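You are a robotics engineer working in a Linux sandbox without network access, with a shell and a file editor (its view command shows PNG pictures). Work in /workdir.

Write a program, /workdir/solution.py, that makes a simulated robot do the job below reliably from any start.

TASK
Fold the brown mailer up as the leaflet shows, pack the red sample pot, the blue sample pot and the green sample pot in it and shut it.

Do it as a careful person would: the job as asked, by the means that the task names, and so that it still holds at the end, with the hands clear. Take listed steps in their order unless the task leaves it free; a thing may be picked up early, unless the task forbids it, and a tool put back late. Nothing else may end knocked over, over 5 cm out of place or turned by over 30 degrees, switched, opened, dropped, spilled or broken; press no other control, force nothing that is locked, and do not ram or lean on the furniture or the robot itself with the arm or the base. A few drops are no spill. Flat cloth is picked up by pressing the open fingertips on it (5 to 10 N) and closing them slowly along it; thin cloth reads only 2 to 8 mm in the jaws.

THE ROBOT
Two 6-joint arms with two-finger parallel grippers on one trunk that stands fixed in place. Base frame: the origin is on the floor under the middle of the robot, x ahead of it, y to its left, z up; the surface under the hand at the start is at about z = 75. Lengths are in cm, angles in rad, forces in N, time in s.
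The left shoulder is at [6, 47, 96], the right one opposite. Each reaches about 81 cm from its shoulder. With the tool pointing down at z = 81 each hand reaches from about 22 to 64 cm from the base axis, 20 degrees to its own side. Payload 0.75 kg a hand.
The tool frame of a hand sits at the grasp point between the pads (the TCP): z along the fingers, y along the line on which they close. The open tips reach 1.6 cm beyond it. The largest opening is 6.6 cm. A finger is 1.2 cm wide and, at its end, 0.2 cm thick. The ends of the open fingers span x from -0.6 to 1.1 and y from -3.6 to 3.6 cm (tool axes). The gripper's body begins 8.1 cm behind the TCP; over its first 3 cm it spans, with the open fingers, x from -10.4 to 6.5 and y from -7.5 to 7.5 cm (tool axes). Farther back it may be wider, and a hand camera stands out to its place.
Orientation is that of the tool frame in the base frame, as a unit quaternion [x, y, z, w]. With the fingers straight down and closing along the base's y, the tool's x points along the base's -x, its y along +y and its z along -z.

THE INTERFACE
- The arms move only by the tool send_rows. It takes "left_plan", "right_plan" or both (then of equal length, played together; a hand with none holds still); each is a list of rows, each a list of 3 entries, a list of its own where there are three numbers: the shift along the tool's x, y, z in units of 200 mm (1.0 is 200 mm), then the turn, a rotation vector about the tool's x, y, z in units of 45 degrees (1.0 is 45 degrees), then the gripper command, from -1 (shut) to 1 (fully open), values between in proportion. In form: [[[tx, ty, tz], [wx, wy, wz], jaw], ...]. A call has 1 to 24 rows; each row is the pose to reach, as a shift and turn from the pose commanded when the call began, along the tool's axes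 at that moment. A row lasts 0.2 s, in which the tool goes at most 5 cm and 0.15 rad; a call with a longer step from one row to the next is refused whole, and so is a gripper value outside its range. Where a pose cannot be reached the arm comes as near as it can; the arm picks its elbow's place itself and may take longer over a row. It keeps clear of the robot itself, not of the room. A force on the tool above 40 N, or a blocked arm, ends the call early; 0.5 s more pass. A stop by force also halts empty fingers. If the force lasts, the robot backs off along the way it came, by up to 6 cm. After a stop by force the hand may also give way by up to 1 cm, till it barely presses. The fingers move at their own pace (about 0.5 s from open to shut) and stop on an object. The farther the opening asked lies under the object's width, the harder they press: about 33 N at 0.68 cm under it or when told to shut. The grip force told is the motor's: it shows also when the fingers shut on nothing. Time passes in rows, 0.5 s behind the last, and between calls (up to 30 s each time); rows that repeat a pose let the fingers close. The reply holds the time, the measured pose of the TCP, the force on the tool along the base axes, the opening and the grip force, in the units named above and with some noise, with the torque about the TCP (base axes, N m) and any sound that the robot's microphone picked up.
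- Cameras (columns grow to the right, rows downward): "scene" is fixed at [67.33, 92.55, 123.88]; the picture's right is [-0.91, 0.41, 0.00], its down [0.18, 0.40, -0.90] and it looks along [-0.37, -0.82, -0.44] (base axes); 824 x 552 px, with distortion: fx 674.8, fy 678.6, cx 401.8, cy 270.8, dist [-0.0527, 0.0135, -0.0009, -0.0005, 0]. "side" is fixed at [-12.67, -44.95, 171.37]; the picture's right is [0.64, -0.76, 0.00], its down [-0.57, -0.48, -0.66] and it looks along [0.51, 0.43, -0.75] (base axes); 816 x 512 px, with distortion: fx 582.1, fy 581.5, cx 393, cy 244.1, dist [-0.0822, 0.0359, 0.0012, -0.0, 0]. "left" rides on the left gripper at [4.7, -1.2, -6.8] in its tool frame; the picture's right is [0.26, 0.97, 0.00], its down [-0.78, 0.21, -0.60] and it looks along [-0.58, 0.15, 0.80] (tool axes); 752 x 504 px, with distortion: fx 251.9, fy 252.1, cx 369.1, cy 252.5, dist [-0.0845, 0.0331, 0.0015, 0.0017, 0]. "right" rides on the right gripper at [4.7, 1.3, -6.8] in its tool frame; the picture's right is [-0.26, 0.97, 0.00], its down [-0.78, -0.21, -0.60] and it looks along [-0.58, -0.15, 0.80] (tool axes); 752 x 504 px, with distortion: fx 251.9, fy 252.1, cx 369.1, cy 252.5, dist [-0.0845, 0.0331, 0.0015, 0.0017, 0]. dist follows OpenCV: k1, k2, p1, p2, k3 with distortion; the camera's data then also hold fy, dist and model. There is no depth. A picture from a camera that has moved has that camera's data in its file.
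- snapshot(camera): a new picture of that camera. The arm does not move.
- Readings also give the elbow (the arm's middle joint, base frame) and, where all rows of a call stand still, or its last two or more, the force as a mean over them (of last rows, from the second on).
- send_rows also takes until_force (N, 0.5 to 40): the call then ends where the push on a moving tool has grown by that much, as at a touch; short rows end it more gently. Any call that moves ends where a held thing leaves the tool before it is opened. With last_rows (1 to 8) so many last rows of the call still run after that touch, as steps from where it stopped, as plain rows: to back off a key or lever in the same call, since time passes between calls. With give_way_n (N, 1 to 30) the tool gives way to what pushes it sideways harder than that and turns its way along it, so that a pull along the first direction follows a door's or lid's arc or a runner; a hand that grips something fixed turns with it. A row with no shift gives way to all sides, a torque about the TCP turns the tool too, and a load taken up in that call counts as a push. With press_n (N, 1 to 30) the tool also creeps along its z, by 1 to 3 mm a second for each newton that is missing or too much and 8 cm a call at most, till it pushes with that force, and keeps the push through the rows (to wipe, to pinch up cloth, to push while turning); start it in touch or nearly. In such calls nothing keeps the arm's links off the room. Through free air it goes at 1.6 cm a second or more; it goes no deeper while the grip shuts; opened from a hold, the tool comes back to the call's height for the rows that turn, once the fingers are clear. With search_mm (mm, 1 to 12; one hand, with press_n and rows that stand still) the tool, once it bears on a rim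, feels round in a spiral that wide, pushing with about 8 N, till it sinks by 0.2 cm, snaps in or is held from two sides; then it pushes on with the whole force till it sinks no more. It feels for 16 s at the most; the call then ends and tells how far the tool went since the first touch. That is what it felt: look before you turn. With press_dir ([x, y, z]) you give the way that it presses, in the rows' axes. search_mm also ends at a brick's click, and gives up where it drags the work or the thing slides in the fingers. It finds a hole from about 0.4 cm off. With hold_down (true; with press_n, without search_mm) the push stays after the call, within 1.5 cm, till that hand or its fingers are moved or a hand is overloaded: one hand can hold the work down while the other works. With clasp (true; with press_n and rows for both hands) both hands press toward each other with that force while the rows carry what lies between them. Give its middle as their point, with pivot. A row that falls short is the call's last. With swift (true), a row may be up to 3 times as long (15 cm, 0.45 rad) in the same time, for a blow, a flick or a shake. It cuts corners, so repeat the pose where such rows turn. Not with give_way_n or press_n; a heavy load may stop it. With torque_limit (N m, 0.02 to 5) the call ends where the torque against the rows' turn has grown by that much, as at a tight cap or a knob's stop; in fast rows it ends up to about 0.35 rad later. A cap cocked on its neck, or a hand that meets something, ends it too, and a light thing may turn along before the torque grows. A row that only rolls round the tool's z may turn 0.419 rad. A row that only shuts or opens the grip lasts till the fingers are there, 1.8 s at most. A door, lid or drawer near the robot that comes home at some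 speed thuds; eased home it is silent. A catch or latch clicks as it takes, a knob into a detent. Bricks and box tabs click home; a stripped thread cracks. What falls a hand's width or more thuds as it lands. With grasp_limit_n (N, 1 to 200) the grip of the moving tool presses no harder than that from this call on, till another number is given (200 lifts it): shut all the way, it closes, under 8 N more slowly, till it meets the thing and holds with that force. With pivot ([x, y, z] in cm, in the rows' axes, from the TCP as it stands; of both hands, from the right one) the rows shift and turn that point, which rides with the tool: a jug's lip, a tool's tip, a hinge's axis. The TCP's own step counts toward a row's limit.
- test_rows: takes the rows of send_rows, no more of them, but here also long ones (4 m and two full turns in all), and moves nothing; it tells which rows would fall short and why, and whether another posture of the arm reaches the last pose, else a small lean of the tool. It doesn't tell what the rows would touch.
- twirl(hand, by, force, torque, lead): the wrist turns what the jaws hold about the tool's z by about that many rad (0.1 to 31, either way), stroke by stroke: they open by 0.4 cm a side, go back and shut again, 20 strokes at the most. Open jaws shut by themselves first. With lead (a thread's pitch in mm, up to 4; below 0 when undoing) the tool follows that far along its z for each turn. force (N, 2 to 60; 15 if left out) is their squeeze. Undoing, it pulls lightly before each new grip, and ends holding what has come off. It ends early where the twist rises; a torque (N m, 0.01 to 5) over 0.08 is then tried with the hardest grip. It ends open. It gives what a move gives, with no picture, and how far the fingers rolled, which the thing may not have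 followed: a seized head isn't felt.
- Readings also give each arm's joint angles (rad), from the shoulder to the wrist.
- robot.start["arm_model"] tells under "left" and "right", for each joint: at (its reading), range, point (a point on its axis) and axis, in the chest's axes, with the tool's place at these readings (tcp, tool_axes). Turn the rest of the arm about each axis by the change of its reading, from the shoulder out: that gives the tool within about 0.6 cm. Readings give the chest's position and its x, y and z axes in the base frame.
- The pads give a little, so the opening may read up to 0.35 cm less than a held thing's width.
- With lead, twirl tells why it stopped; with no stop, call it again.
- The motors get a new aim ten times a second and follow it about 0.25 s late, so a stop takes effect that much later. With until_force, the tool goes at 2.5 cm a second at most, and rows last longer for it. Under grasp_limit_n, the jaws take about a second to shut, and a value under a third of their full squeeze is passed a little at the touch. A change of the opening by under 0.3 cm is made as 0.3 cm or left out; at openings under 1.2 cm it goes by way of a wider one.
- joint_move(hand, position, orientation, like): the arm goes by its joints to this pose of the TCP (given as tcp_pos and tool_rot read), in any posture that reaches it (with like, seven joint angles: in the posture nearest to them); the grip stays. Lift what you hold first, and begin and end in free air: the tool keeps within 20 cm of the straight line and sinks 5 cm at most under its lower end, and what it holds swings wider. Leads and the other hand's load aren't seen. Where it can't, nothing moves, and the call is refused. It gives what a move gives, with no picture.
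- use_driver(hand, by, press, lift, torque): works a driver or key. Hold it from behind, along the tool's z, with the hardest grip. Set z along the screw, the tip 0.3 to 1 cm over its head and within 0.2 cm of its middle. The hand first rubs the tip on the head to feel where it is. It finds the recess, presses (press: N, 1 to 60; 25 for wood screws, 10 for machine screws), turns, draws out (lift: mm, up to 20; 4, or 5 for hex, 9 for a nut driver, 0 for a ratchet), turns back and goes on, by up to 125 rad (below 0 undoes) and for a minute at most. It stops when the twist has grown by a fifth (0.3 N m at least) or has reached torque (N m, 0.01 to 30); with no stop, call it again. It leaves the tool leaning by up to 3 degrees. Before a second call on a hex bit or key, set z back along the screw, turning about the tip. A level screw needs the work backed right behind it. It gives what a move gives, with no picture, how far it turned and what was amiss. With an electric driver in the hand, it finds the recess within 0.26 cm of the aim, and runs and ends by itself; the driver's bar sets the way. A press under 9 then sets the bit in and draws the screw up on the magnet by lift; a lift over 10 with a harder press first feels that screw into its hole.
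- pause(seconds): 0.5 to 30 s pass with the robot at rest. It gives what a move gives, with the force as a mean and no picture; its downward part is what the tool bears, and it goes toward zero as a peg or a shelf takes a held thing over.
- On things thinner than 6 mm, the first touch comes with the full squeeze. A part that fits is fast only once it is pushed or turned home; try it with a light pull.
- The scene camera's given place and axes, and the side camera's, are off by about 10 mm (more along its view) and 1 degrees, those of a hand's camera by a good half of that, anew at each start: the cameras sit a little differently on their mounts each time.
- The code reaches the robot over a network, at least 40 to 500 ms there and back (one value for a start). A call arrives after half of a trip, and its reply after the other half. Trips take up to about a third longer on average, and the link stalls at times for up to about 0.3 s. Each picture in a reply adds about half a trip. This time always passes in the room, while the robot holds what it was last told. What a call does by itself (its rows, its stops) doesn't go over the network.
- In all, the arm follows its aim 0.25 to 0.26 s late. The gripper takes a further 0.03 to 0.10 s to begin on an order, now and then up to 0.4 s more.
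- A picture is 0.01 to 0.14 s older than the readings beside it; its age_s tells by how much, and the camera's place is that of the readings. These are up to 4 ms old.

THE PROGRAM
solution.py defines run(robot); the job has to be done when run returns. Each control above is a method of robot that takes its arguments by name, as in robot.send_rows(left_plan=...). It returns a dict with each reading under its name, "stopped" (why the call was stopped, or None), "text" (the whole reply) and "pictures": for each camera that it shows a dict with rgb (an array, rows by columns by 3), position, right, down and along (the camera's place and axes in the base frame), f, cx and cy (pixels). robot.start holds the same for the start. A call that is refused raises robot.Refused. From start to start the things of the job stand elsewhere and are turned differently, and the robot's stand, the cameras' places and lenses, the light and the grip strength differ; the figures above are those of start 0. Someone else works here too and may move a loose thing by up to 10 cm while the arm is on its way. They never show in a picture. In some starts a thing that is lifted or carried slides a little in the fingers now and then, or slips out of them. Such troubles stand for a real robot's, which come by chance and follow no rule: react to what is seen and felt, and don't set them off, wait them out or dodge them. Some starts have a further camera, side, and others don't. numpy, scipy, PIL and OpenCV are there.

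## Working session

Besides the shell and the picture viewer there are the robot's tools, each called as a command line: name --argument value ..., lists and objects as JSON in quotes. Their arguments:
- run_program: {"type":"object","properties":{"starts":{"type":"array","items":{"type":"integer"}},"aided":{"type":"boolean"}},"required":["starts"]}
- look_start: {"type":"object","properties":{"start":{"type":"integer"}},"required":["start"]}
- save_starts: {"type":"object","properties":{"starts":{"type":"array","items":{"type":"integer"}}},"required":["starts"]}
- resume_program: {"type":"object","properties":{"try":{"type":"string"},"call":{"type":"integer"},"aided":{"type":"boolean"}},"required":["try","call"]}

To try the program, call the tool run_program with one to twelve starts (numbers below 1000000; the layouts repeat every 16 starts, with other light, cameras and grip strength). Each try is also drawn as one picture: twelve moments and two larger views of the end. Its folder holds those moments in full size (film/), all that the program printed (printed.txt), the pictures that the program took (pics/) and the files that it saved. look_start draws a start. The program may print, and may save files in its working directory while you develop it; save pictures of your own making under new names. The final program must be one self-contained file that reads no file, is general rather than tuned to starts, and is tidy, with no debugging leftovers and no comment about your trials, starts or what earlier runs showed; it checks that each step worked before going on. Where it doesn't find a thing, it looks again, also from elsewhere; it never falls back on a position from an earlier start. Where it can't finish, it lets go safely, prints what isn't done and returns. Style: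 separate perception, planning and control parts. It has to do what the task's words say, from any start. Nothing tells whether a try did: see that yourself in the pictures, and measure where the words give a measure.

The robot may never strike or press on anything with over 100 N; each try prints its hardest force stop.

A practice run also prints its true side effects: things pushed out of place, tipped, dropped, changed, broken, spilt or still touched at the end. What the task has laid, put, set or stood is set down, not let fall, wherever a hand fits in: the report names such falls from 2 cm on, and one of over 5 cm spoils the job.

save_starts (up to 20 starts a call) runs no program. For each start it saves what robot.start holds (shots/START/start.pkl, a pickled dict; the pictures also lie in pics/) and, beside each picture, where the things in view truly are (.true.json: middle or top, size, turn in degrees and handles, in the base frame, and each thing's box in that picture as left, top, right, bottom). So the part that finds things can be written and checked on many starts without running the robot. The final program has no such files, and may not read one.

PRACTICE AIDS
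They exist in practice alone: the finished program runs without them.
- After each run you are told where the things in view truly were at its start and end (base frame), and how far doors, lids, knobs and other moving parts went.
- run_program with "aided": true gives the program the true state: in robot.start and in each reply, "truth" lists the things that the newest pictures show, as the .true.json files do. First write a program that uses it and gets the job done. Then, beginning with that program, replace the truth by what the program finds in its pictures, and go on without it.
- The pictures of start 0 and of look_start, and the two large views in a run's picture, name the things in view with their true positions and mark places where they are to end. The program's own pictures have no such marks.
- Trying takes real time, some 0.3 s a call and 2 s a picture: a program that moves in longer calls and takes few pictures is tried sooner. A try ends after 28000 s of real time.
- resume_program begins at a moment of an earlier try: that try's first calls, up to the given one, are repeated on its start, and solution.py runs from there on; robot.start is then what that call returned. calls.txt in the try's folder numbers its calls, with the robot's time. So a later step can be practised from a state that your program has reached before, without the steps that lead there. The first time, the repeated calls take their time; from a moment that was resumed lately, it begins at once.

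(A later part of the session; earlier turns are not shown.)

```bash
cd /workdir; sed -n 330,600p src/d_plan.py
```

```text
    def handover_spots(self):
        """Free spots for a pot within the reach of both hands, the handiest first."""
        card = cKDTree(self.mailer.points()[:, :2])
        spots = [(x, y) for x in np.arange(26, 49, 2.0) for y in np.arange(-14, 14, 2.0)]
        spots = [spot for spot in spots if abs(self.depth_in_board(spot)) > 3 and card.query(spot)[0] > 7
                 and all(np.linalg.norm(pot[:2] - spot) > 7 for pot in self.pots.values())]
        return [self.pot_top(spot) for spot in sorted(spots, key=lambda spot: np.linalg.norm(np.subtract(spot, (33, 1))))]

    def blinds(self, hand, balls):
        """The spheres that may stand before a hand's camera."""
        pots = [[*(pot - UP * POT_HEIGHT / 2), 2.8] for pot in self.pots.values()]
        return np.vstack([balls[:FINGER_BALLS], self.other(hand).balls(), *pots])

    def viewpoints(self, hand, points, azimuths, leans, distances, count):
        """Free postures from which the hand's camera sees the most of these points."""
        gap, chance, found = self.free_gap(hand, OPEN), np.random.default_rng(0), []
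        for _ in range(100 * count):
            sight = leaning(chance.uniform(*sorted(azimuths)), chance.uniform(*leans), chance.uniform(-180, 180))
            R = sight @ rot_y(np.radians(14))
            T = pose(R, points.mean(0) - sight[:, 2] * chance.uniform(*distances) - R @ hand.mount[:3, 3])
            for q in hand.arm.postures(T):
                if (hand.within_limits(q) > 0.08 and abs(q[4]) > BENT_WRIST and hand.arm.extent(q)[1] < self.NEAR
                        and gap(q) > 3.5):
                    x, y, z = apply(inverse(T @ hand.mount), points).T
                    hidden = out_of_sight((T @ hand.mount)[:3, 3], points, self.blinds(hand, hand.arm.balls(q, OPEN)))
                    found.append((np.mean((np.abs(x) < 1.35 * z) & (np.abs(y) < 0.95 * z) & ~hidden), q))
            if len(found) >= 3 * count:
                break
        return [q for _, q in sorted(found, key=lambda pair: -pair[0])[:max(count, len(found) // 3)]]


def telling_postures(hand, options, target, count):
    """The postures whose pictures of the target tell most about the joints' offsets."""
    def information(q):
        _, points, axes = hand.arm.chain(q)
        J = np.c_[np.cross(axes, target - points), axes].T
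        J = np.c_[J, np.eye(6)[:, [0, 1, 5]]] / sigmas_of(0.1, 0.4)[:, None]
        return J.T @ J
    known, chosen = np.diag(np.r_[np.full(6, 400.0), 1e-2, 1e-2, 1.0]), [hand.q]
    for _ in range(count):
        options = [q for q in options if np.abs(q - chosen[-1]).max() > 0.4] or options
        chosen.append(max(options, key=lambda q: np.linalg.slogdet(known + information(q))[1]
                          - 0.05 * np.abs(q - chosen[-1]).sum()))
        known = known + information(chosen[-1])
    return chosen[1:]


# ---- paths, in the mailer's frame

TIPPED = 13


def card_gap(ways, angles):
    """How far the gripper, but for its fingertips, keeps from the mailer's raised panels."""
    card = Mailer(np.eye(4), angles).points()
    tree = cKDTree(np.vstack([card[card[:, 2] > 1], -100 * UP]))
    balls = np.vstack([gripper_balls(way.pose, way.width) for way in ways])
    return (tree.query(balls[:, :3])[0] - balls[:, 3])[balls[:, 3] > 0.6].min() - CARD / 2


def drag_presses(arm, place):
    """Where two fingertips can turn the blank: on a side strip, whose narrow panels rub the table close to them.

    They stand across the arm, so that its softest joint lets both bear alike."""
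    spots = [np.array([u, v, CARD]) for u in (0, -1.8) for v in (-15.9, 15.9)]
    rays = [apply(inverse(place), arm.shoulder) - spot for spot in spots]
    return [pose(leaning(np.degrees(np.arctan2(-ray[1], -ray[0])), 0), spot) for spot, ray in zip(spots, rays)]


def dragging(path, press):
    """The steps of fingertips that slide the blank along a path of tip poses (base frame).

    The blank only turns while it slides, so a turn on the spot is made with strokes to and fro."""
    poses = []
    for a, b in zip(path, path[1:]):
        distance, angle = apart(a, b)
        strokes = int(np.ceil(max(0, 35 * angle - distance - 1) / 5))
        count = int(max(distance / 0.7, 10 * strokes, angle / 0.04)) + 1
        for share in np.arange(1, count + 1) / count:
            T = blend(a, b, share)
            poses.append(shifted(T, T[:3, 0] * 1.25 * (1 - np.cos(2 * np.pi * strokes * share))))
    return [Way(T, OPEN, -press * UP) for T in poses]


def strip_holds():
    """Ways for the right hand to pin the flat right strip down under its open fingertips."""
    return [[Way(pose(leaning(90, lean), [0, -v, z])) for z in (5, CARD)] for v, lean in ((19.5, 24), (20.5, 32))]


def edge_lift(edge, inward, length, angle):
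    """The outer finger's pad against a flat flap's edge, once friction has lifted the flap by this angle."""
    R = leaning(np.degrees(np.arctan2(inward[1], inward[0])), 10, -90)
    c, s = cos_sin(angle)
    outward, onward = UP * s - inward * c, UP * c + inward * s
    pad = edge + inward * length + outward * (length - np.interp(angle, [60, 90], [0, 0.5]))
    push = onward * np.interp(angle, [0, 35], [0, 1.5]) - outward * np.interp(angle, [10, 60], [2.5, 1.0])
    return Way(pose(R, pad + R[:, 1] * np.sign(R[2, 1]) * OPEN / 2), OPEN, push)


def ear_lift(end, angle):
    return edge_lift(np.array([8.3 * end, HALF_WIDTH + EAR, 0]), np.array([0, -1.0, 0]), EAR, angle)


def ear_grasp(end, wall, ear, out=0.0, width=0.0):
    """The fingers round the left ear of a wall, with the wall and the ear at these angles."""
    (c, s), (ce, se), (cs, ss) = cos_sin(wall), cos_sin(ear), cos_sin(30)
    up_wall, off_wall = np.array([end * c, 0, s]), np.array([-end * s, 0, c])
    along_ear = ce * np.array([0, 1.0, 0]) + se * off_wall
    z, x = -cs * along_ear - ss * up_wall, ss * along_ear - cs * up_wall
    tip = np.array([HALF_DEPTH * end, HALF_WIDTH, CARD / 2]) + 2.3 * up_wall + (1.9 + out) * along_ear
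    return Way(pose(np.c_[x, np.cross(z, x), z], tip), width)


def wall_swing(end, beyond):
    """Swings a wall by its ear from beyond this angle far over the base, so that it springs back to upright."""
    stations = ((15, 54), (30, 50), (45, 43), (60, 32), (75, 18), (90, 0), (105, -15), (120, -25), (135, -32),
                (150, -36), (165, -38), (175, -39))
    return [ear_grasp(end, wall, ear) for wall, ear in stations if wall > beyond + 5]


def tipping(side, angles):
    """The motion that raises one side of the mailer, and the creases that the table bends on the other.

    Ears that still stick out keep the outer wall under them flat."""
    if angles[part_name(-side, "outer")] > 45:
        return turn_about(np.array([0, -side * STRIP_HINGE, 0]), [side, 0, 0], TIPPED), {}
    return turn_about(np.array([0, -side * (STRIP_HINGE + WALL), 0]), [side, 0, 0], TIPPED), strip_shape(-side, 0, TIPPED)


def approach(way, distance):
    """A way and the one before it, from which the fingers come straight on."""
    return [way._replace(pose=shifted(way.pose, -distance * way.pose[:3, 2]), push=np.zeros(3)), way]


def wall_hold(side, v, lean, roll):
    """The hand on this side takes the front wall between its fingers."""
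    return approach(Way(pose(leaning(-90 * side, lean, roll), [-HALF_DEPTH, v, 3.5]), 3.5), 5.5)


def balanced_holds(side, tilt):
    """Holds near the line about which the mailer balances, taken before it is tipped."""
    holds = [wall_hold(side, 0.8, 40, 180), wall_hold(side, 0.8, 35, 0)]
    return [placed(inverse(tilt), hold) + hold[-1:] for hold in holds]


def aside_holds(side):
    """Holds that leave the other side of the mailer free."""
    return [wall_hold(side, v * side, lean, 180) for v, lean in ((3, 35), (3, 42), (4, 24), (5.3, 10))]


def flap_fold(hinge, outward, inward, R, crease):
    """One fingertip pushes a flap over, while the other keeps behind the panel that it hangs on."""
    ways = []
    for angle in range(-40, 141, 15):
        (c, s), radius = cos_sin(angle), np.interp(angle, [95, 140], [4.0, 3.0])
        offset = radius * s + np.interp(angle, [70, 110], [-0.35, 0.2])
        width = max(1.4, offset + np.interp(angle, [100, 135], [1.2, 0.4]))
        push = crease_moment(max(angle, 0), crease) / radius * (inward * max(c, 0) - outward * s)
        ways.append(Way(pose(R, hinge + outward * radius * c + inward * (offset - width / 2)), width, push))
    return [*approach(ways[0], 5), *ways[1:]]


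def ear_fold(end, side, wall, lean=64):
    """Folds an ear in; a wall that leans outward comes upright under the push."""
    foot = np.array([HALF_DEPTH * end, HALF_WIDTH * side, 0])
    ways = flap_fold(foot + 2.7 * UP, np.array([0, side, 0]), np.array([-end, 0, 0]), leaning(-90 * side, lean), crease=5.6)
    return [placed(turn_about(foot, [0, end, 0], np.interp(i, [2, 6], [90 - wall, 0])), [way])[0] for i, way in enumerate(ways)]


def on_inner_wall(side, outer, inner, u, radius):
    """A point on the face of the inner wall that lay on the table, and the way in which it is pushed."""
    frame = Mailer(np.eye(4), strip_shape(side, outer, inner)).frames[part_name(side, "inner")]
    return apply(frame, [u, side * (STRIP_HINGE + WALL + STRIP_TOP + radius), -CARD / 2]), frame[:3, 2]


def strip_raise(side, lean=70):
    """Shut fingers go under a side strip and bend it up over the base."""
    ways = []
    for outer, inner in ((-6, -6), (8, 10), (20, 27), (35, 48), (50, 70), (65, 92), (78, 112), (90, 132), (92, 155)):
        point, onward = on_inner_wall(side, outer, inner, -1.5, 4.2)
        tip = point - onward * np.interp(inner, [0, 60], [1.8, 0.3])
        ways.append(Way(pose(leaning(-90 * side, lean), tip), 0.0, onward * crease_moment(max(outer, 0), 12) / 10.5))
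    return [ways[0]._replace(pose=shifted(ways[0].pose, [0, 4.5 * side, 0.5])), *ways]


def roll_push(side, outer, inner):
    """One fingertip pushes the inner wall over, while the other keeps outside the outer wall."""
    point, onward = on_inner_wall(side, outer, inner, 0.3, 4.0)
    point = point - onward * np.interp(inner, [80, 120, 180], [0.8, 0.2, 0])
    width = max(1.4 if inner < 200 else 0, STRIP_HINGE - point[1] * side + np.interp(inner, [180, 215], [0.9, 0.25]))
    push = onward * np.interp(inner, [80, 130, 180, 200], [0, 1.8, 3, 3.5]) if inner <= 200 else -3.5 * UP
    return Way(pose(leaning(0, 30), point + [0, side * width / 2, 0]), width, push)


def strip_roll(side):
    """Rolls a raised side strip over the ears and pinches it till its tabs lock."""
    stations = ((45, 60), (60, 85), (75, 110), (85, 135), (90, 160), (90, 180), (90, 200), (90, 215), (90, 230),
                (90, 245), (90, 260), (90, 270))
    ways = [roll_push(side, *station) for station in stations]
    return [ways[0]._replace(pose=shifted(ways[0].pose, [-1, 2 * side, 4])), *ways]


def pot_release(colour):
    """The tip's pose where a pot is set down; the pots stand staggered, so that the fingers have room."""
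    u, v, azimuth, lean = {"red": (2.4, -3.2, -15, 24), "blue": (2.4, 3.2, 15, 24), "green": (-1.3, 0, 0, 11)}[colour]
    return pose(leaning(azimuth, lean, 180), [u, v, CARD + POT_HEIGHT - POT_GRIP])


def setting_down(release):
    return [Way(shifted(release, rise * UP), POT_LOOSE) for rise in (8, 0)]


LID_FOOT = np.array([HALF_DEPTH, 0, WALL + CARD / 2])


def lid_hold(side, lean=75):
    """The hand on this side takes the upright lid between its fingers, past the flat wing."""
    return approach(Way(pose(leaning(-90 * side, lean), LID_FOOT + [0, side * (WING_HINGE - 1.5), 6]), 4.0), 8.5)


def wing_fold(side, lean=72):
    return flap_fold(LID_FOOT + [0, side * WING_HINGE, 6.3], np.array([0, side, 0]), np.array([-1, 0, 0]),
                     leaning(-90 * side, lean), crease=10.3)


def tuck_roll(lean=76):
    """The left hand takes the tuck flap from the side and turns it about its crease."""
    crease = LID_FOOT + LID * UP
    grasp = Way(pose(leaning(-90, lean, 180), crease + [0, 5.8, 2.9]), 4.0)
    return [*approach(grasp, 5), *(Way(turn_about(crease, [0, -1, 0], angle) @ grasp.pose, 0.0) for angle in range(0, 136, 15))]


def corner_pinch(angles, spare=0.0):
    """The fingers over the corner between the lid and the tuck flap; on an upright lid they come from the left."""
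    frames, crease = Mailer(np.eye(4), angles).frames, PANELS["tuck"].hinge
    on_lid, on_tuck = (apply(frames[name], crease + [way, 0, -CARD / 2]) for name, way in (("lid", -3.2), ("tuck", 3.2)))
    middle = (on_lid + on_tuck) / 2
    R = fingers_along(middle - apply(frames["lid"], crease), on_lid - on_tuck)
    R = R @ rot_y(np.radians(np.interp(angles["lid"], [0, 65], [-42, 0])))
    along, across = frames["lid"][:3, 0], frames["lid"][:3, 2]
    push = across * crease_moment(max(angles["lid"], 0), 16.5) / 10 - along * np.interp(angles["lid"], [30, 65], [4, 0])
    return Way(pose(R, middle), min(np.linalg.norm(on_lid - on_tuck) + spare, OPEN), push)


def lid_push(lid, lean, width, force):
    """One fingertip on the lid, the other out in front of it."""
    frame = Mailer(np.eye(4), {"back": 90, "lid": lid}).frames["lid"]
    R, (c, s) = leaning(0, lean, 90), cos_sin(lean)
    pad = apply(frame, PANELS["tuck"].hinge + [-3.2, 0, -CARD / 2])
    return Way(pose(R, pad - np.array([c, 0, s]) * width / 2), width, frame[:3, 2] * force)


def shutting(angles):
    """Pinches the tuck flap in, leads it behind the front wall, lets it go and presses the lid home."""
    over = corner_pinch(angles, spare=1.2)._replace(push=np.zeros(3))
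    ways = [*approach(over, 5), *(corner_pinch(angles | {"tuck": tuck}) for tuck in np.linspace(angles["tuck"], 120, 4))]
    ways += [corner_pinch({"back": np.interp(lid, [0, 30], [angles["back"], 90]), "lid": lid, "tuck": 120})
             for lid in range(10, 71, 10)]
    return ways + [lid_push(*station) for station in ((72, 28, 4.2, 3), (73, 18, 6.2, 3), (80, 15, 6.4, 4), (90, 15, 6.4, 8))]
```

```bash
cd /workdir; cat src/e_move.py dev/harness.py solution.py
```

```text
# ======================================================================================
# Control
# ======================================================================================

class Refusal(Trouble):
    """The robot did not take an order."""


class Link:
    """The robot, with its newest readings."""

    def __init__(self, robot):
        self.robot, self.reply = robot, robot.start

    def call(self, control, **arguments):
        try:
            self.reply = getattr(self.robot, control)(**arguments)
        except self.robot.Refused as refusal:
            raise Refusal(f"{control} was refused: {refusal}") from refusal
        return self.reply

    def wait(self, seconds):
        self.call("pause", seconds=seconds)

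    def view(self, camera):
        return View(self.robot.snapshot(camera=camera)["pictures"][camera])


class Hand:
    """Leads one soft arm along true tip poses, making up for its joints' offsets, sag, friction and give."""
    STIFFNESS = np.array([43, 265, 227, 10, 37, 10.4]) * 100
    PLAY = np.array([2.5, 16, 6.5, 2.5, 3, 2.5]) * 1e-3
    SAG = np.array([0, -0.021, -0.007, 0, 0, 0])

    def __init__(self, link, name):
        self.link, self.name, self.arm = link, name, Arm(link.reply, name)
        self.offsets, self.bias, self.drift = np.zeros(6), np.zeros(6), np.zeros(6)
        self.mount = inverse(self.tip()) @ View(link.reply["pictures"][name]).camera
        self.way = Way(self.tip(), self.width())
        self.restart()

    def read(self, key):
        return self.link.reply[f"{self.name}_{key}"]

    def readings(self):
        return np.array(self.read("joint angles"))[JOINTS]

    def joints(self):
        return self.readings() + self.offsets

    def tip(self):
        return self.arm.forward(self.joints())

    def width(self):
        return self.read("grip_width")

    def balls(self):
        return self.arm.balls(self.joints(), self.width())

    def within_limits(self, q):
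        return self.arm.room(q - self.offsets)

    def posture(self, T, near):
        options = [q for q in self.arm.postures(T) if self.within_limits(q) > 0.02]
        return min(options, key=lambda q: np.abs(q - near).sum(), default=None)

    def restart(self):
        """Takes the measured pose as the commanded one, as the robot does after a stop."""
        self.q = self.loaded = self.joints()
        self.motors, self.way = self.readings(), Way(self.tip(), self.way.width)

    def calibrate(self, offsets):
        change, self.offsets = offsets - self.offsets, offsets
        self.q, self.loaded = self.q + change, self.loaded + change
        self.way = self.way._replace(pose=self.arm.forward(self.q))

    def aim(self, way):
        """Advances to a way; gives the motor angles that bring the tip there with its push."""
        q = self.posture(way.pose, self.q)
        if q is None or np.abs(q - self.q).max() > 0.7:
            raise Trouble(f"the {self.name} arm cannot follow its path")
        T, points, axes = self.arm.chain(q)
        loaded = q + np.cross(axes, T[:3, 3] - points) @ way.push / self.STIFFNESS
        self.drift = np.clip(self.drift + (loaded - self.loaded) / 0.002, -1, 1)
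        self.q, self.loaded, self.way = q, loaded, way
        return loaded - self.offsets + self.bias + self.PLAY * self.drift

    def tool(self, motors):
        return self.arm.forward(motors) @ inverse(TIP)

    def targets(self, ways):
        """Advances along the ways; gives the motor angles and the opening for each."""
        state = (self.q, self.loaded, self.way, self.drift)
        try:
            return [(self.aim(way), way.width) for way in ways]
        except Trouble:
            self.q, self.loaded, self.way, self.drift = state
            raise

    def row(self, motors, width):
        step = inverse(self.tool(self.motors)) @ self.tool(motors)
        return [(step[:3, 3] / 20).tolist(), (rot_log(step[:3, :3]) / (np.pi / 4)).tolist(),
                float(np.clip(2 * width / OPEN - 1, -1, 1))]

    def play(self, ways, **options):
        """Goes through the ways, about one a row, and goes on where a flap springs out of the fingers."""
        rows, last = [], self.motors
        for motors, width in self.targets(ways):
            count = int(np.max(np.divide(apart(self.tool(last), self.tool(motors)), (4.0, 0.12)))) + 1
            rows += [(last + (motors - last) * (i + 1) / count, width) for i in range(count)]
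            last = motors
        while rows:
            call = rows[:24]
            reply = self.link.call("send_rows", **{f"{self.name}_plan": [self.row(*row) for row in call]}, **options)
            if sprung := re.search(r"row (\d+).*left the tool", reply["stopped"] or ""):
                self.motors, rows = self.readings(), rows[int(sprung[1]):] or rows[-1:]
            elif reply["stopped"] or "now the measured one" in reply["text"] or "out of reach" in reply["text"]:
                self.way = self.way._replace(width=call[-1][1])
                self.restart()
                raise Trouble(f"a move was stopped: {reply['stopped'] or 'out of reach'}")
            else:
                self.motors, rows = call[-1][0], rows[24:]

    def follow(self, ways, step=1.5, turn=0.09, rest=1):
        self.play(subdivide(self.way, ways, step, turn) + ways[-1:] * rest)

    def change(self, rest=1, **changes):
        self.follow([self.way._replace(**changes)], rest=rest)

    def shift(self, shift, step=1.5, **changes):
        self.follow([self.way._replace(pose=shifted(self.way.pose, shift), **changes)], step)

    def jump(self, q):
        """Goes to a posture by the joints; where the robot finds no way, by rows along the joints' line."""
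        drift = np.sign(q - self.q)
        motors = np.clip(q - self.offsets + self.SAG + self.PLAY * drift, *(self.arm.limits + [0.02, -0.02]).T)
        T = self.tool(motors)
        try:
            self.link.call("joint_move", hand=self.name, position=T[:3, 3].tolist(),
                           orientation=Rotation.from_matrix(T[:3, :3]).as_quat().tolist(),
                           like=np.insert(motors, 2, 0.0).tolist())
            self.q, self.loaded, self.motors, self.way = q, q, motors, Way(self.arm.forward(q), self.way.width)
            self.bias, self.drift = self.SAG.copy(), drift
        except Refusal:
            line = np.linspace(self.q, q, int(np.abs(q - self.q).max() / 0.08) + 2)[1:]
            self.bias = self.SAG.copy()
            self.play([Way(self.arm.forward(p), self.way.width) for p in (*line, q, q)])
        if self.link.reply["stopped"] or np.abs(self.joints() - q).max() > 0.15:
            self.restart()
            raise Trouble(f"the {self.name} arm did not get to its posture")

    def error(self):
        return self.way.pose[:3, 3] - self.tip()[:3, 3]

    def trim(self):
        """Learns, in free air, how far the joints rest from their aims."""
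        self.bias = self.bias + self.q - self.joints()

    def settle(self, tolerance=0.12):
        """Brings the tip onto its aim, in free air."""
        for _ in range(3):
            if np.linalg.norm(self.error()) < tolerance:
                break
            miss = self.q - self.joints()
            self.drift = np.where(np.abs(miss) > 0.002, 0.8 * np.sign(miss), self.drift)
            self.trim()
            self.change(rest=2)

    def felt(self):
        """The force that the tip gives, from how far the joints are held off their motors."""
        T, points, axes = self.arm.chain(self.joints())
        torques = self.STIFFNESS * (self.motors - self.readings() - self.PLAY * self.drift - self.bias)
        trust = 1 / (0.7 * self.STIFFNESS * self.PLAY + 4)
        return np.linalg.lstsq(np.cross(axes, T[:3, 3] - points) * trust[:, None], torques * trust, rcond=None)[0]

    def touch_down(self, drop, force):
        """Sinks by about drop till the tips meet something, then presses with this force."""
        self.trim()
        self.shift(-UP * (drop + 0.3), step=0.3)
        for _ in range(4):
            if self.error()[2] < -0.25:
                return self.shift(-UP * self.error()[2], push=-UP * force)
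            self.shift(-UP * 0.35)
        raise Trouble(f"the {self.name} hand found nothing to press on")

    def let_up(self):
        """Takes pressing fingertips off without dragging the work."""
        self.follow([Way(self.tip(), self.way.width, self.way.push)])
        self.change(push=np.zeros(3))
        self.shift(5 * UP)

    def grip(self):
        """Shuts the fingers; gives the thickness between them."""
        self.change(width=0.0, rest=4)
        return self.width()

    def squeeze(self, force, width=0.0):
        """Moves the fingers to this opening, and from now on presses them together no harder than this."""
        self.play([self.way._replace(width=width)] * 6, grasp_limit_n=force)
"""runs stages of the job with logging; saves a state after each for resuming"""
import sys,traceback
sys.path.insert(0,'/workdir/dev')
from dv import *
import job
TRUE={'front':'front wall','back':'back wall','lid':'lid','tuck':'tuck flap'}
for w in HANDS: TRUE.update({w+' back ear':w+' back ear',w+' front ear':w+' front ear',w+' wing':w+' lid wing',w+' outer':w+' outer wall',w+' top':w+' wall top',w+' inner':w+' inner wall'})
def short(k): return ''.join(x[0] for x in k.split()) if ' ' in k else k
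def angs(A): return ' '.join(f'{short(k)}={v:.0f}' for k,v in A.items() if abs(v)>1.4)
class Spy:
    def __init__(s,robot): s.r=robot; s.start=robot.start; s.Refused=robot.Refused; s.n=0; s.truth={}; s.t=0
    def __getattr__(s,name):
        def f(**kw):
            try: r=getattr(s.r,name)(**kw)
            except s.Refused as e:
                print('  REFUSED',name,str(e)[:80],*( [kw['hand'],G['job'].hands[kw['hand']].readings(),np.array(kw['like'])[JOINTS],'other',G['job'].room.other(G['job'].hands[kw['hand']]).readings()] if name=='joint_move' else [])); raise
            s.n+=1; s.t=r.get('time_s',s.t)
            for t in r.get('truth') or []: s.truth[t['name'].replace('brown mailer ','')]=t
            if name!='snapshot':
                extra=[l for l in r['text'].split('\n') if l and not l.startswith(('left_','right_','chest','time_s','left joints','right joints','stopped','stops so far'))]
                if extra or r['stopped']: print(f'  [{s.n}] {name}',r['stopped'],[e[:150] for e in extra])
            return r
        return f
G=dict(pic=0,verbose=False)
def tru():
    s=G['spy']; t=s.truth.get('brown mailer')
    if not t: return ''
    return f"TRUE {t['centre'][:2]} {t['yaw']+90} tilt{t['tilt']} "+angs({k:s.truth[v]['now'] for k,v in TRUE.items() if v in s.truth and 'now' in s.truth[v]})
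def save(v,m,cam=None,tag=''):
    G['pic']+=1; cv2.imwrite(f"o{G['pic']:03d}.jpg",cv2.putText(draw(v,m,cam),f"{G['pic']} {tag}",(5,20),0,0.7,(255,255,0),2)[...,::-1])
def say(hand,tag=''):
    j=G['job']; M=j.mailer.place; R=M[:3,:3].T
    print(f"  [{G['spy'].n}] {tag} {hand.name[0]} tip",apply(inverse(M),hand.tip()[:3,3]).round(1),'err',(R@hand.error()).round(1),'felt',(R@hand.felt()).round(0),'w',hand.width())
def snap(*cams):
    j=G['job']
    for c in cams:
        v=j.view(j.hands[c]) if c in HANDS else j.link.view(c); save(v,j.mailer,tag=c)
    print('  ',tru())
def wrap(owner,name,after):
    f=getattr(owner,name)
    def g(*a,**k):
        r=f(*a,**k); after(r,*a,**k); return r
    setattr(owner,name,g)
def after_fit(f,views,guess,*a,**k):
    if sys._getframe(2).f_code.co_name not in ('find_blank','mailer_stays','locate_camera') and not G.get('allfits'): return
    if k.get('camera_slack') is LOOSE_CAMERA:
        if f.match<=0.96 or f.edges<=110: print(f'  poor shot {f.match:.2f} {f.edges}'); save(views[0],f.mailer,f.cameras[0],'shot')
        return
    for v,c in zip(views,f.cameras): save(v,f.mailer,c)
    pickle.dump((views,guess,a,k),open(f"fit{G['pic']:03d}.pkl",'wb')) if G.get('keep') else None
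    print(f"  [{G['spy'].n}] fit#{G['pic']} m={f.match:.2f} e={f.edges}",xyh(f.mailer.place).round(1),angs(f.mailer.angles),'|',tru())
def after_look(f,view,*a):
    save(view,f.mailer,f.cameras[0]); pickle.dump((view,a),open(f"look{G['pic']:03d}.pkl",'wb')) if G.get('keep') else None
    print(f"  [{G['spy'].n}] look#{G['pic']} m={f.match:.2f} e={f.edges}",xyh(f.mailer.place).round(1),'tilt',tilt(f.mailer.place),angs(f.mailer.angles),'|',tru())
def instrument():
    wrap(job,'fit_mailer',after_fit)
    wrap(job,'recognise',after_look)
    wrap(job,'fit_offsets',lambda r,*a: print('  offsets',*[np.degrees(o).round(1) for o in r[0].values()],xyh(r[1]),'misfit %.1f'%r[2].max(),'|',tru()))
    wrap(job.Room,'choose_place',lambda r,*a: print('  place',xyh(r[0])))
    wrap(job.Hand,'follow',lambda r,h,*a,**k: say(h,sys._getframe(2).f_code.co_name[:9]) if G['verbose'] else None)
    wrap(job.Hand,'grip',lambda r,h: say(h,'grip'))
def go(robot,stages,state=None,verbose=False,keep=False):
    sys.stdout=open('log.txt','w',buffering=1); spy=G['spy']=Spy(robot); G['verbose']=verbose; G['keep']=keep; instrument()
    if state:
        j,spy.n,spy.truth=pickle.load(open(state,'rb')); j.link.robot=spy; j.link.reply=robot.start
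    else: j=Job(spy)
    G['job']=j
    for i,st in enumerate(stages):
        t0=time.process_time()
        try: exec(st,dict(globals(),j=j,L=j.left,R=j.right)) if isinstance(st,str) else st(j)
        except Exception as e:
            tb=traceback.extract_tb(e.__traceback__); print('FAILED',st,repr(e),[f'{t.name}:{t.lineno}' for t in tb[2:]])
            j.link.robot=None; pickle.dump((j,spy.n,spy.truth),open('fail.pkl','wb')); j.link.robot=spy
            try: snap('scene')
            except Exception: pass
            return
        j.link.wait(0.5); j.link.robot=None; rep=j.link.reply; pickle.dump((j,spy.n,spy.truth),open(f's{spy.n}.pkl','wb')); j.link.robot=spy
        print(f'== {st if isinstance(st,str) else st.__name__} done: call {spy.n} t={spy.t:.0f} cpu={time.process_time()-t0:.0f}')
def tilt(T): return np.degrees(np.arcsin([T[2,0],T[2,1]])).round(1)
def hs(h): print('   hand rot err',np.degrees(G['job'].mailer.place[:3,:3].T@difference(h.way.pose,h.tip())[3:]).round(1),'fit tilt',tilt(G['job'].mailer.place),'z %.1f'%G['job'].mailer.place[2,3],'w',h.width(),h.read('grip_force'))
def steps(first=0,last=99,tries=1):
    """the job's steps as stages"""
    def stage(i):
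        def f(j):
            name,step=j.steps()[i]
            if tries==1: step()
            elif not j.attempt(step,tries): raise Trouble('gave up')
        f.__name__=f'step{i}'; return f
    return [stage(i) for i in range(first,min(last+1,15))]
wrap(job.Job,'leave_flap',lambda r,*a: None) if 0 else None
def before(owner,name,f0):
    f=getattr(owner,name)
    def g(*a,**k):
        f0(*a,**k); return f(*a,**k)
    setattr(owner,name,g)
def peek(j,h,*a):
    if G['verbose']: hs(h); snap('scene')
before(job.Job,'let_go',peek)
before(job.Hand,'let_up',lambda h: peek(None,h))
def watch(hand,ways,cams,every=2,**k):
    """follows a path in pieces, with pictures"""
    for i in range(0,len(ways),every): hand.follow(ways[i:i+every],**k); say(hand,f'w{i}'); snap(*cams)
_leave=job.Job.leave_flap
def leave_flap(h,ways):
    say(h,'pinched F=%.1f'%h.read('grip_force')); snap(h.name) if G['verbose'] else None
    _leave(h,ways)
job.Job.leave_flap=staticmethod(leave_flap)
def lock_test(j,side):
    h=j.hand_on(side); snap(h.name); say(h,'before')
    h.squeeze(8); say(h,'sq F=%.1f'%h.read('grip_force')); snap(h.name)
    for f in (8,14,20,26):
        h.change(push=-f*UP,rest=3); say(h,f'push{f} F=%.1f'%h.read('grip_force')); snap(h.name)
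    h.squeeze(200); say(h,'full F=%.1f'%h.read('grip_force')); snap(h.name)
    h.change(push=np.zeros(3)); j.let_go(h); j.look_from(side)
import sys; sys.path.insert(0,'/workdir/dev')
from harness import *
def run(robot):
    go(robot,['j.held_at=j.mailer.place; lock_test(j,-1); assert j.mailer.locked(-1)']+steps(6,8)+['G["verbose"]=True']+steps(9),state='/workdir/runs/046_start2/fail.pkl',keep=True)
```

```bash
cd /workdir; sed -n 1,320p src/f_job.py
```

```text
# ======================================================================================
# The job
# ======================================================================================

class Job:
    PARKING = {"left": (27, 46, 99), "right": (27, -20, 101)}

    def __init__(self, robot):
        self.link = Link(robot)
        self.hands = {name: Hand(self.link, name) for name in HANDS}
        self.left, self.right = self.hands.values()
        self.room, self.holder, self.held_at, self.shapes = Room(self.hands), None, None, [{}]

    @property
    def mailer(self):
        return self.room.mailer

    def hand_on(self, side):
        return self.hands[SIDE_NAMES[side]]

    def steps(self):
        steps = [("find the mailer", self.calibrate), ("find the pots", self.find_pots)]
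        steps += [(f"raise the {wall} wall", partial(self.raise_wall, end)) for end, wall in END_NAMES.items()]
        for side in (-1, 1):
            steps += [(f"fold the {ear_name(end, side)} in", partial(self.fold_ear, end, side)) for end in END_NAMES]
            steps += [(f"fold and lock the {SIDE_NAMES[side]} wall", partial(self.lock_side, side))]
        steps += [(f"pack the {colour} pot", partial(self.pack, colour)) for colour in COLOURS]
        return steps + [("fold the tuck flap and the wings", self.fold_flaps), ("shut the lid", self.shut)]

    def attempt(self, step, tries=4):
        """Does a step, and after a trouble clears the hands, looks anew and tries again."""
        for count in range(tries):
            try:
                if count and self.room.board is not None:
                    self.look(self.left)
                    self.find_pots()
                step()
                return True
            except Trouble as trouble:
                print(f"Trouble: {trouble}.")
                self.clear_hands()
        return False

    # ---- getting about

    def travel(self, hand, q, width=OPEN):
        if abs(hand.way.width - width) > 0.05:
            hand.change(width=width, rest=2)
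        for posture in self.room.route(hand, q, width):
            for leg in straight_legs(hand.arm, hand.q, posture):
                hand.jump(leg)

    def begin(self, hand, *paths):
        """Brings the hand to the start of the first of these paths for which there is room; gives that path."""
        others, best = self.room.other(hand).balls(), (None, -0.2, None)
        for ways in paths:
            q, margin = self.room.best_posture(hand, ways, others)
            if margin > best[1]:
                best = (q, margin + 0.3, ways)
            if margin > 0.6:
                break
        q, _, ways = best
        if q is None:
            raise Trouble(f"the {hand.name} arm has no room for its path")
        self.travel(hand, q, ways[0].width)
        hand.trim()
        return ways

    def reach(self, hand, *paths):
        """Brings the hand exactly to the second way of one of these paths; gives the rest of that path."""
        ways = self.begin(hand, *paths)
        hand.follow(ways[1:2], step=1.0)
        hand.settle()
        return ways[2:]

    def park(self, hand):
        q = hand.posture(pose(leaning(0, 0), self.PARKING[hand.name]), np.array([0, 0, 2, 0, 1, 0]))
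        if np.abs(q - hand.q).max() > 0.05:
            self.travel(hand, q)

    def let_go(self, hand, distance=6.0):
        """Eases off, opens the fingers and draws them straight back."""
        hand.follow([Way(hand.tip(), hand.way.width)])
        hand.change(width=max(min(hand.width() + 3.3, OPEN), hand.way.width), rest=3)
        if hand is self.holder:
            self.holder = None
        hand.shift(-distance * hand.way.pose[:3, 2])

    def clear_hands(self):
        """Sets the mailer down, lets go of it and takes both hands away, as far as that can be done."""
        if self.mailer is None:
            return
        for hand in sorted(self.hands.values(), key=lambda hand: hand is self.holder):
            if hand is self.holder:
                with suppress(Trouble):
                    self.carry(on_table(*spot_of(self.mailer.place)))
            if self.room.free_gap(hand, hand.width())(hand.joints()) < 1.5:
                try:
                    self.let_go(hand)
                except Trouble:
                    with suppress(Trouble):
                        hand.shift(6 * UP)
        self.holder, self.room.mailer = None, self.mailer.placed(on_table(*spot_of(self.mailer.place)))
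        for hand in self.hands.values():
            with suppress(Trouble):
                self.park(hand)

    # ---- finding things

    def view(self, hand):
        view = self.link.view(hand.name)
        view.camera = hand.tip() @ hand.mount
        return view.hide(self.room.blinds(hand, hand.balls()))

    def view_from(self, hand, points, azimuths, leans, distances, attempt=0):
        """A picture of the points from the nearest fit viewpoint, or from a later one on a new attempt."""
        options = self.room.viewpoints(hand, points, azimuths, leans, distances, 32)
        if not options:
            raise Trouble(f"the {hand.name} hand finds no viewpoint")
        options.sort(key=lambda q: np.abs(q - hand.q).sum())
        self.travel(hand, options[min(8 * attempt, len(options) - 1)])
        self.link.wait(0.5)
        return self.view(hand)

    def find_blank(self):
        """Finds the flat blank roughly, in any camera."""
        for camera in ("scene", *HANDS, "scene"):
            view = self.link.view(camera).hide(np.vstack([hand.balls()[FINGER_BALLS:] for hand in self.hands.values()
                                                          if hand.name != camera]))
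            guess = search_mailer(view, Mailer(on_table(38, 15, 0)), span=28, turn=180, step=2.0)
            fit = fit_mailer([view], guess, camera_slack=sigmas_of(1, 2))
            if fit.match > 0.85 and fit.edges > 80:
                self.room.mailer = fit.mailer
                return
        raise Trouble("the mailer is not in sight")

    def calibrate(self):
        """Finds the cameras' mounts and the joints' offsets, with the flat blank as a target."""
        self.find_blank()
        for hand in self.hands.values():
            mount = find_mount(self.view(hand), hand.mount, hand.width())
            self.park(hand)
            mount = find_mount(self.view(hand), hand.mount, hand.width()) if mount is None else mount
            if mount is None:
                raise Trouble(f"the {hand.name} camera does not show its fingers")
            hand.mount = mount
        shots = [shot for hand in (self.right, self.left) for shot in self.shoot_blank(hand)]
        offsets, place, misfits = fit_offsets({n: h.arm for n, h in self.hands.items()}, shots, self.mailer.place)
        if misfits.max() > 2.5:
            raise Trouble("the pictures of the blank do not agree")
        for name, hand in self.hands.items():
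            hand.calibrate(offsets[name])
        self.room.mailer = Mailer(place)

    def shoot_blank(self, hand):
        target, shots = self.mailer.point(4, 0, 0), []
        azimuths = (-150, 50) if hand is self.left else (0, 130)
        options = self.room.viewpoints(hand, self.mailer.points()[::20], azimuths, (0, 50), (26, 34), 80)
        for q in telling_postures(hand, options, target, 9):
            self.travel(hand, q)
            self.link.wait(0.5)
            camera = locate_camera(self.view(hand), self.mailer)
            if camera is not None:
                shots.append((hand.name, hand.readings(), camera @ inverse(hand.mount)))
            if len(shots) == 5:
                self.park(hand)
                return shots
        raise Trouble(f"the {hand.name} camera does not see the blank well")

    def spot_pot(self, view, colour, near, half):
        """Notes where a pot stands, if the picture shows it."""
        found = find_pot(view, colour, near, near[2], half)
        found = None if found is None else find_pot(view, colour, found, self.room.pot_top(found)[2], 4)
        if found is not None:
            self.room.pots[colour] = found
        return found is not None

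    def find_pots(self):
        """Finds the pots that are not yet packed and the board that they stand on."""
        wanted = [colour for colour in COLOURS if not self.room.packed(colour)]
        if not wanted:
            return
        known = [self.room.pots[colour] for colour in wanted if colour in self.room.pots]
        target = np.mean(known, 0) if known else np.array([37.0, -12.0, TABLE + BOARD + POT_HEIGHT])
        around, missing = at_height(14 * np.transpose(cos_sin(np.arange(0, 360, 15))), 0), set(wanted)
        for attempt in range(5):
            view = self.view_from(self.right, target + around, (-30, 110), (0, 15), (26, 34), attempt)
            seen = [colour for colour in wanted if self.spot_pot(view, colour, target, 28)]
            missing -= set(seen)
            if seen:
                target = np.mean([self.room.pots[colour] for colour in seen], 0)
                board = find_board(view, [self.room.pots[colour] for colour in seen])
                self.room.board = self.room.board if board is None else board
            if not missing and self.room.board is not None:
                for colour in seen:
                    self.spot_pot(view, colour, self.room.pots[colour], 4)
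                return self.park(self.right)
        raise Trouble("the pots are not all in sight")

    def expect(self, *shapes):
        """Notes the shapes that the next look may find, the likeliest first."""
        self.shapes = list(shapes)

    def look(self, hand, azimuths=(-150, -30), leans=(10, 40)):
        """Measures where the mailer stands and how far the creases in question are folded."""
        self.room.mailer, turn = self.mailer.folded(self.shapes[0]), heading_of(self.mailer.place)
        hinges = {"back": 5} | {name: 15 for shape in self.shapes for name in shape}
        for attempt in range(4):
            view = self.view_from(hand, self.mailer.points()[::20], np.add(azimuths, turn), leans, (27, 34), attempt)
            fit = recognise(view, [self.mailer.folded(shape) for shape in self.shapes], hinges,
                            HELD if self.holder else STANDING)
            if fit.match > 0.95 and fit.edges > 50:
                self.room.mailer, self.shapes = fit.mailer, [{}]
                return
        raise Trouble("the mailer does not look as it should")

    def look_from(self, side):
        self.look(self.hand_on(side), (-70 * side, -20 * side), (25, 55))

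    # ---- the front and back walls

    def drag(self, goal):
        """Slides the flat blank toward a place under the left hand's open fingertips."""
        hand, places = self.left, self.room.drag_leg(goal)
        press = max(drag_presses(hand.arm, blend(places[0], places[-1], 0.5)), key=lambda press: min(
            self.room.best_posture(hand, [Way(place @ press) for place in places])[1],
            card_gap([Way(press)], self.mailer.angles), self.room.ENOUGH))
        path = [Way(place @ press) for place in places]
        self.begin(hand, [Way(shifted(path[0].pose, 4 * UP)), *path])
        hand.shift(-3 * UP)
        hand.touch_down(1.0, 18)
        sunk = UP * (hand.way.pose[2, 3] - path[0].pose[2, 3])
        self.room.mailer = self.mailer.placed(places[-1])
        hand.follow(dragging([shifted(way.pose, sunk) for way in path], 18))
        hand.shift(hand.error() * [1, 1, 0])
        hand.let_up()

    def tow(self, goal):
        """Slides the mailer to a place by its upright lid."""
        hand, places = self.left, self.room.slide_route(goal)
        holds = [lid_hold(1, lean) for lean in (75, 65, 85)]
        ways = self.reach(hand, *([*placed(self.upright_lid(), hold), *(Way(place @ hold[-1].pose, 0.0) for place in places)]
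                                  for hold in holds))
        if hand.grip() < 0.1:
            raise Trouble("the fingers missed the lid")
        self.room.mailer = self.mailer.placed(goal).folded({"back": 88})
        hand.follow([Way(shifted(way.pose, 0.3 * UP), 0.0) for way in ways], step=0.8, turn=0.04)
        hand.settle(0.2)
        hand.shift(-0.3 * UP)
        self.let_go(hand, 8.5)

    def slide(self, goal):
        for _ in range(9):
            distance, angle = apart(self.mailer.place, goal)
            if distance < 1.0 and angle < 0.06:
                return
            (self.tow if self.mailer.angles["back"] > 60 else self.drag)(goal)
            self.look(self.left)
        raise Trouble("the mailer does not slide to its place")

    def pin(self, hold):
        ways = self.begin(self.right, placed(self.mailer.place, hold))
        self.right.follow([Way(shifted(ways[-1].pose, UP))])
        self.right.touch_down(1.0, 20)

    def lift_ear(self, end):
        """Lifts a flat left ear by its edge and holds it till it stays half up."""
        hand, outward, ear = self.left, self.mailer.direction(0, 1, 0), ear_name(end, 1)
        arc = placed(self.mailer.place, [ear_lift(end, angle) for angle in range(0, 96, 5)])
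        start = shifted(arc[0].pose, 0.8 * outward)
        self.begin(hand, [Way(shifted(start, 4 * UP)), *arc])
        self.expect({ear: 50}, {ear: 25}, {ear: 0})
        hand.follow([Way(shifted(start, UP))])
        hand.touch_down(1.0, 0.5)
        hand.shift(-0.9 * outward, step=0.1, push=arc[0].push - 0.3 * UP)
        met = hand.tip()[:3, 3] - arc[0].pose[:3, 3]
        arc = [way._replace(pose=shifted(way.pose, met)) for way in arc]
        hand.follow(arc, step=0.4)
        self.link.wait(6)
        hand.follow(eased(arc[15:9:-1]))
        hand.shift(2 * outward)
        hand.shift(6 * UP)
        self.look(hand)

    def swing_wall(self, end):
        hand, wall, ear, twin = self.left, END_NAMES[end], ear_name(end, 1), ear_name(end, -1)
        place, angles = self.mailer.place, (self.mailer.angles[wall], self.mailer.angles[ear])
        swing = self.reach(hand, placed(place, [ear_grasp(end, *angles, out=5, width=3), ear_grasp(end, *angles, width=3),
                                                *wall_swing(end, angles[0])]))
        self.expect({wall: 86, ear: 6, twin: -15}, *({wall: a, ear: e, twin: 0} for a in (0, 30, 60) for e in (10, 45)))
        if hand.grip() < 0.12:
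            raise Trouble(f"the fingers missed the {ear}")
        hand.follow(swing, step=1.0, turn=0.08)
        self.link.wait(25)
        hand.follow(placed(place, [*wall_swing(end, 80)[-2::-1], ear_grasp(end, 90, 30)]), step=1.0)
        self.link.wait(3)
        hand.follow(placed(place, [ear_grasp(end, 90, 15)]))
        hand.change(width=4, rest=3)
        hand.follow(placed(place, [ear_grasp(end, 90, 15, out=7, width=4)]))

    def raise_wall(self, end):
        """Folds the front or back wall up by its left ear, while the right hand pins the blank down."""
        wall, ear = END_NAMES[end], ear_name(end, 1)
        paths = [[ear_grasp(end, 0, 50, out=4.5, width=3), ear_grasp(end, 0, 50), *wall_swing(end, 0)],
                 [ear_lift(end, angle) for angle in (0, 45, 95)]]
        if self.mailer.angles[wall] < 70:
            goal, hold = self.room.choose_place((39, 19, 0) if end > 0 else (43, 19, -10), self.mailer.angles,
                                                Work(self.right, strip_holds(), self.left, paths))
            self.slide(goal)
            self.pin(hold)
            self.look(self.left)
            for _ in range(3):
                if self.mailer.angles[ear] + self.mailer.angles[wall] < 35:
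                    self.lift_ear(end)
            if self.mailer.angles[ear] + self.mailer.angles[wall] < 35:
                raise Trouble(f"the {ear} does not come up")
            self.swing_wall(end)
            self.right.let_up()
            self.park(self.right)
            self.look(self.left)
```

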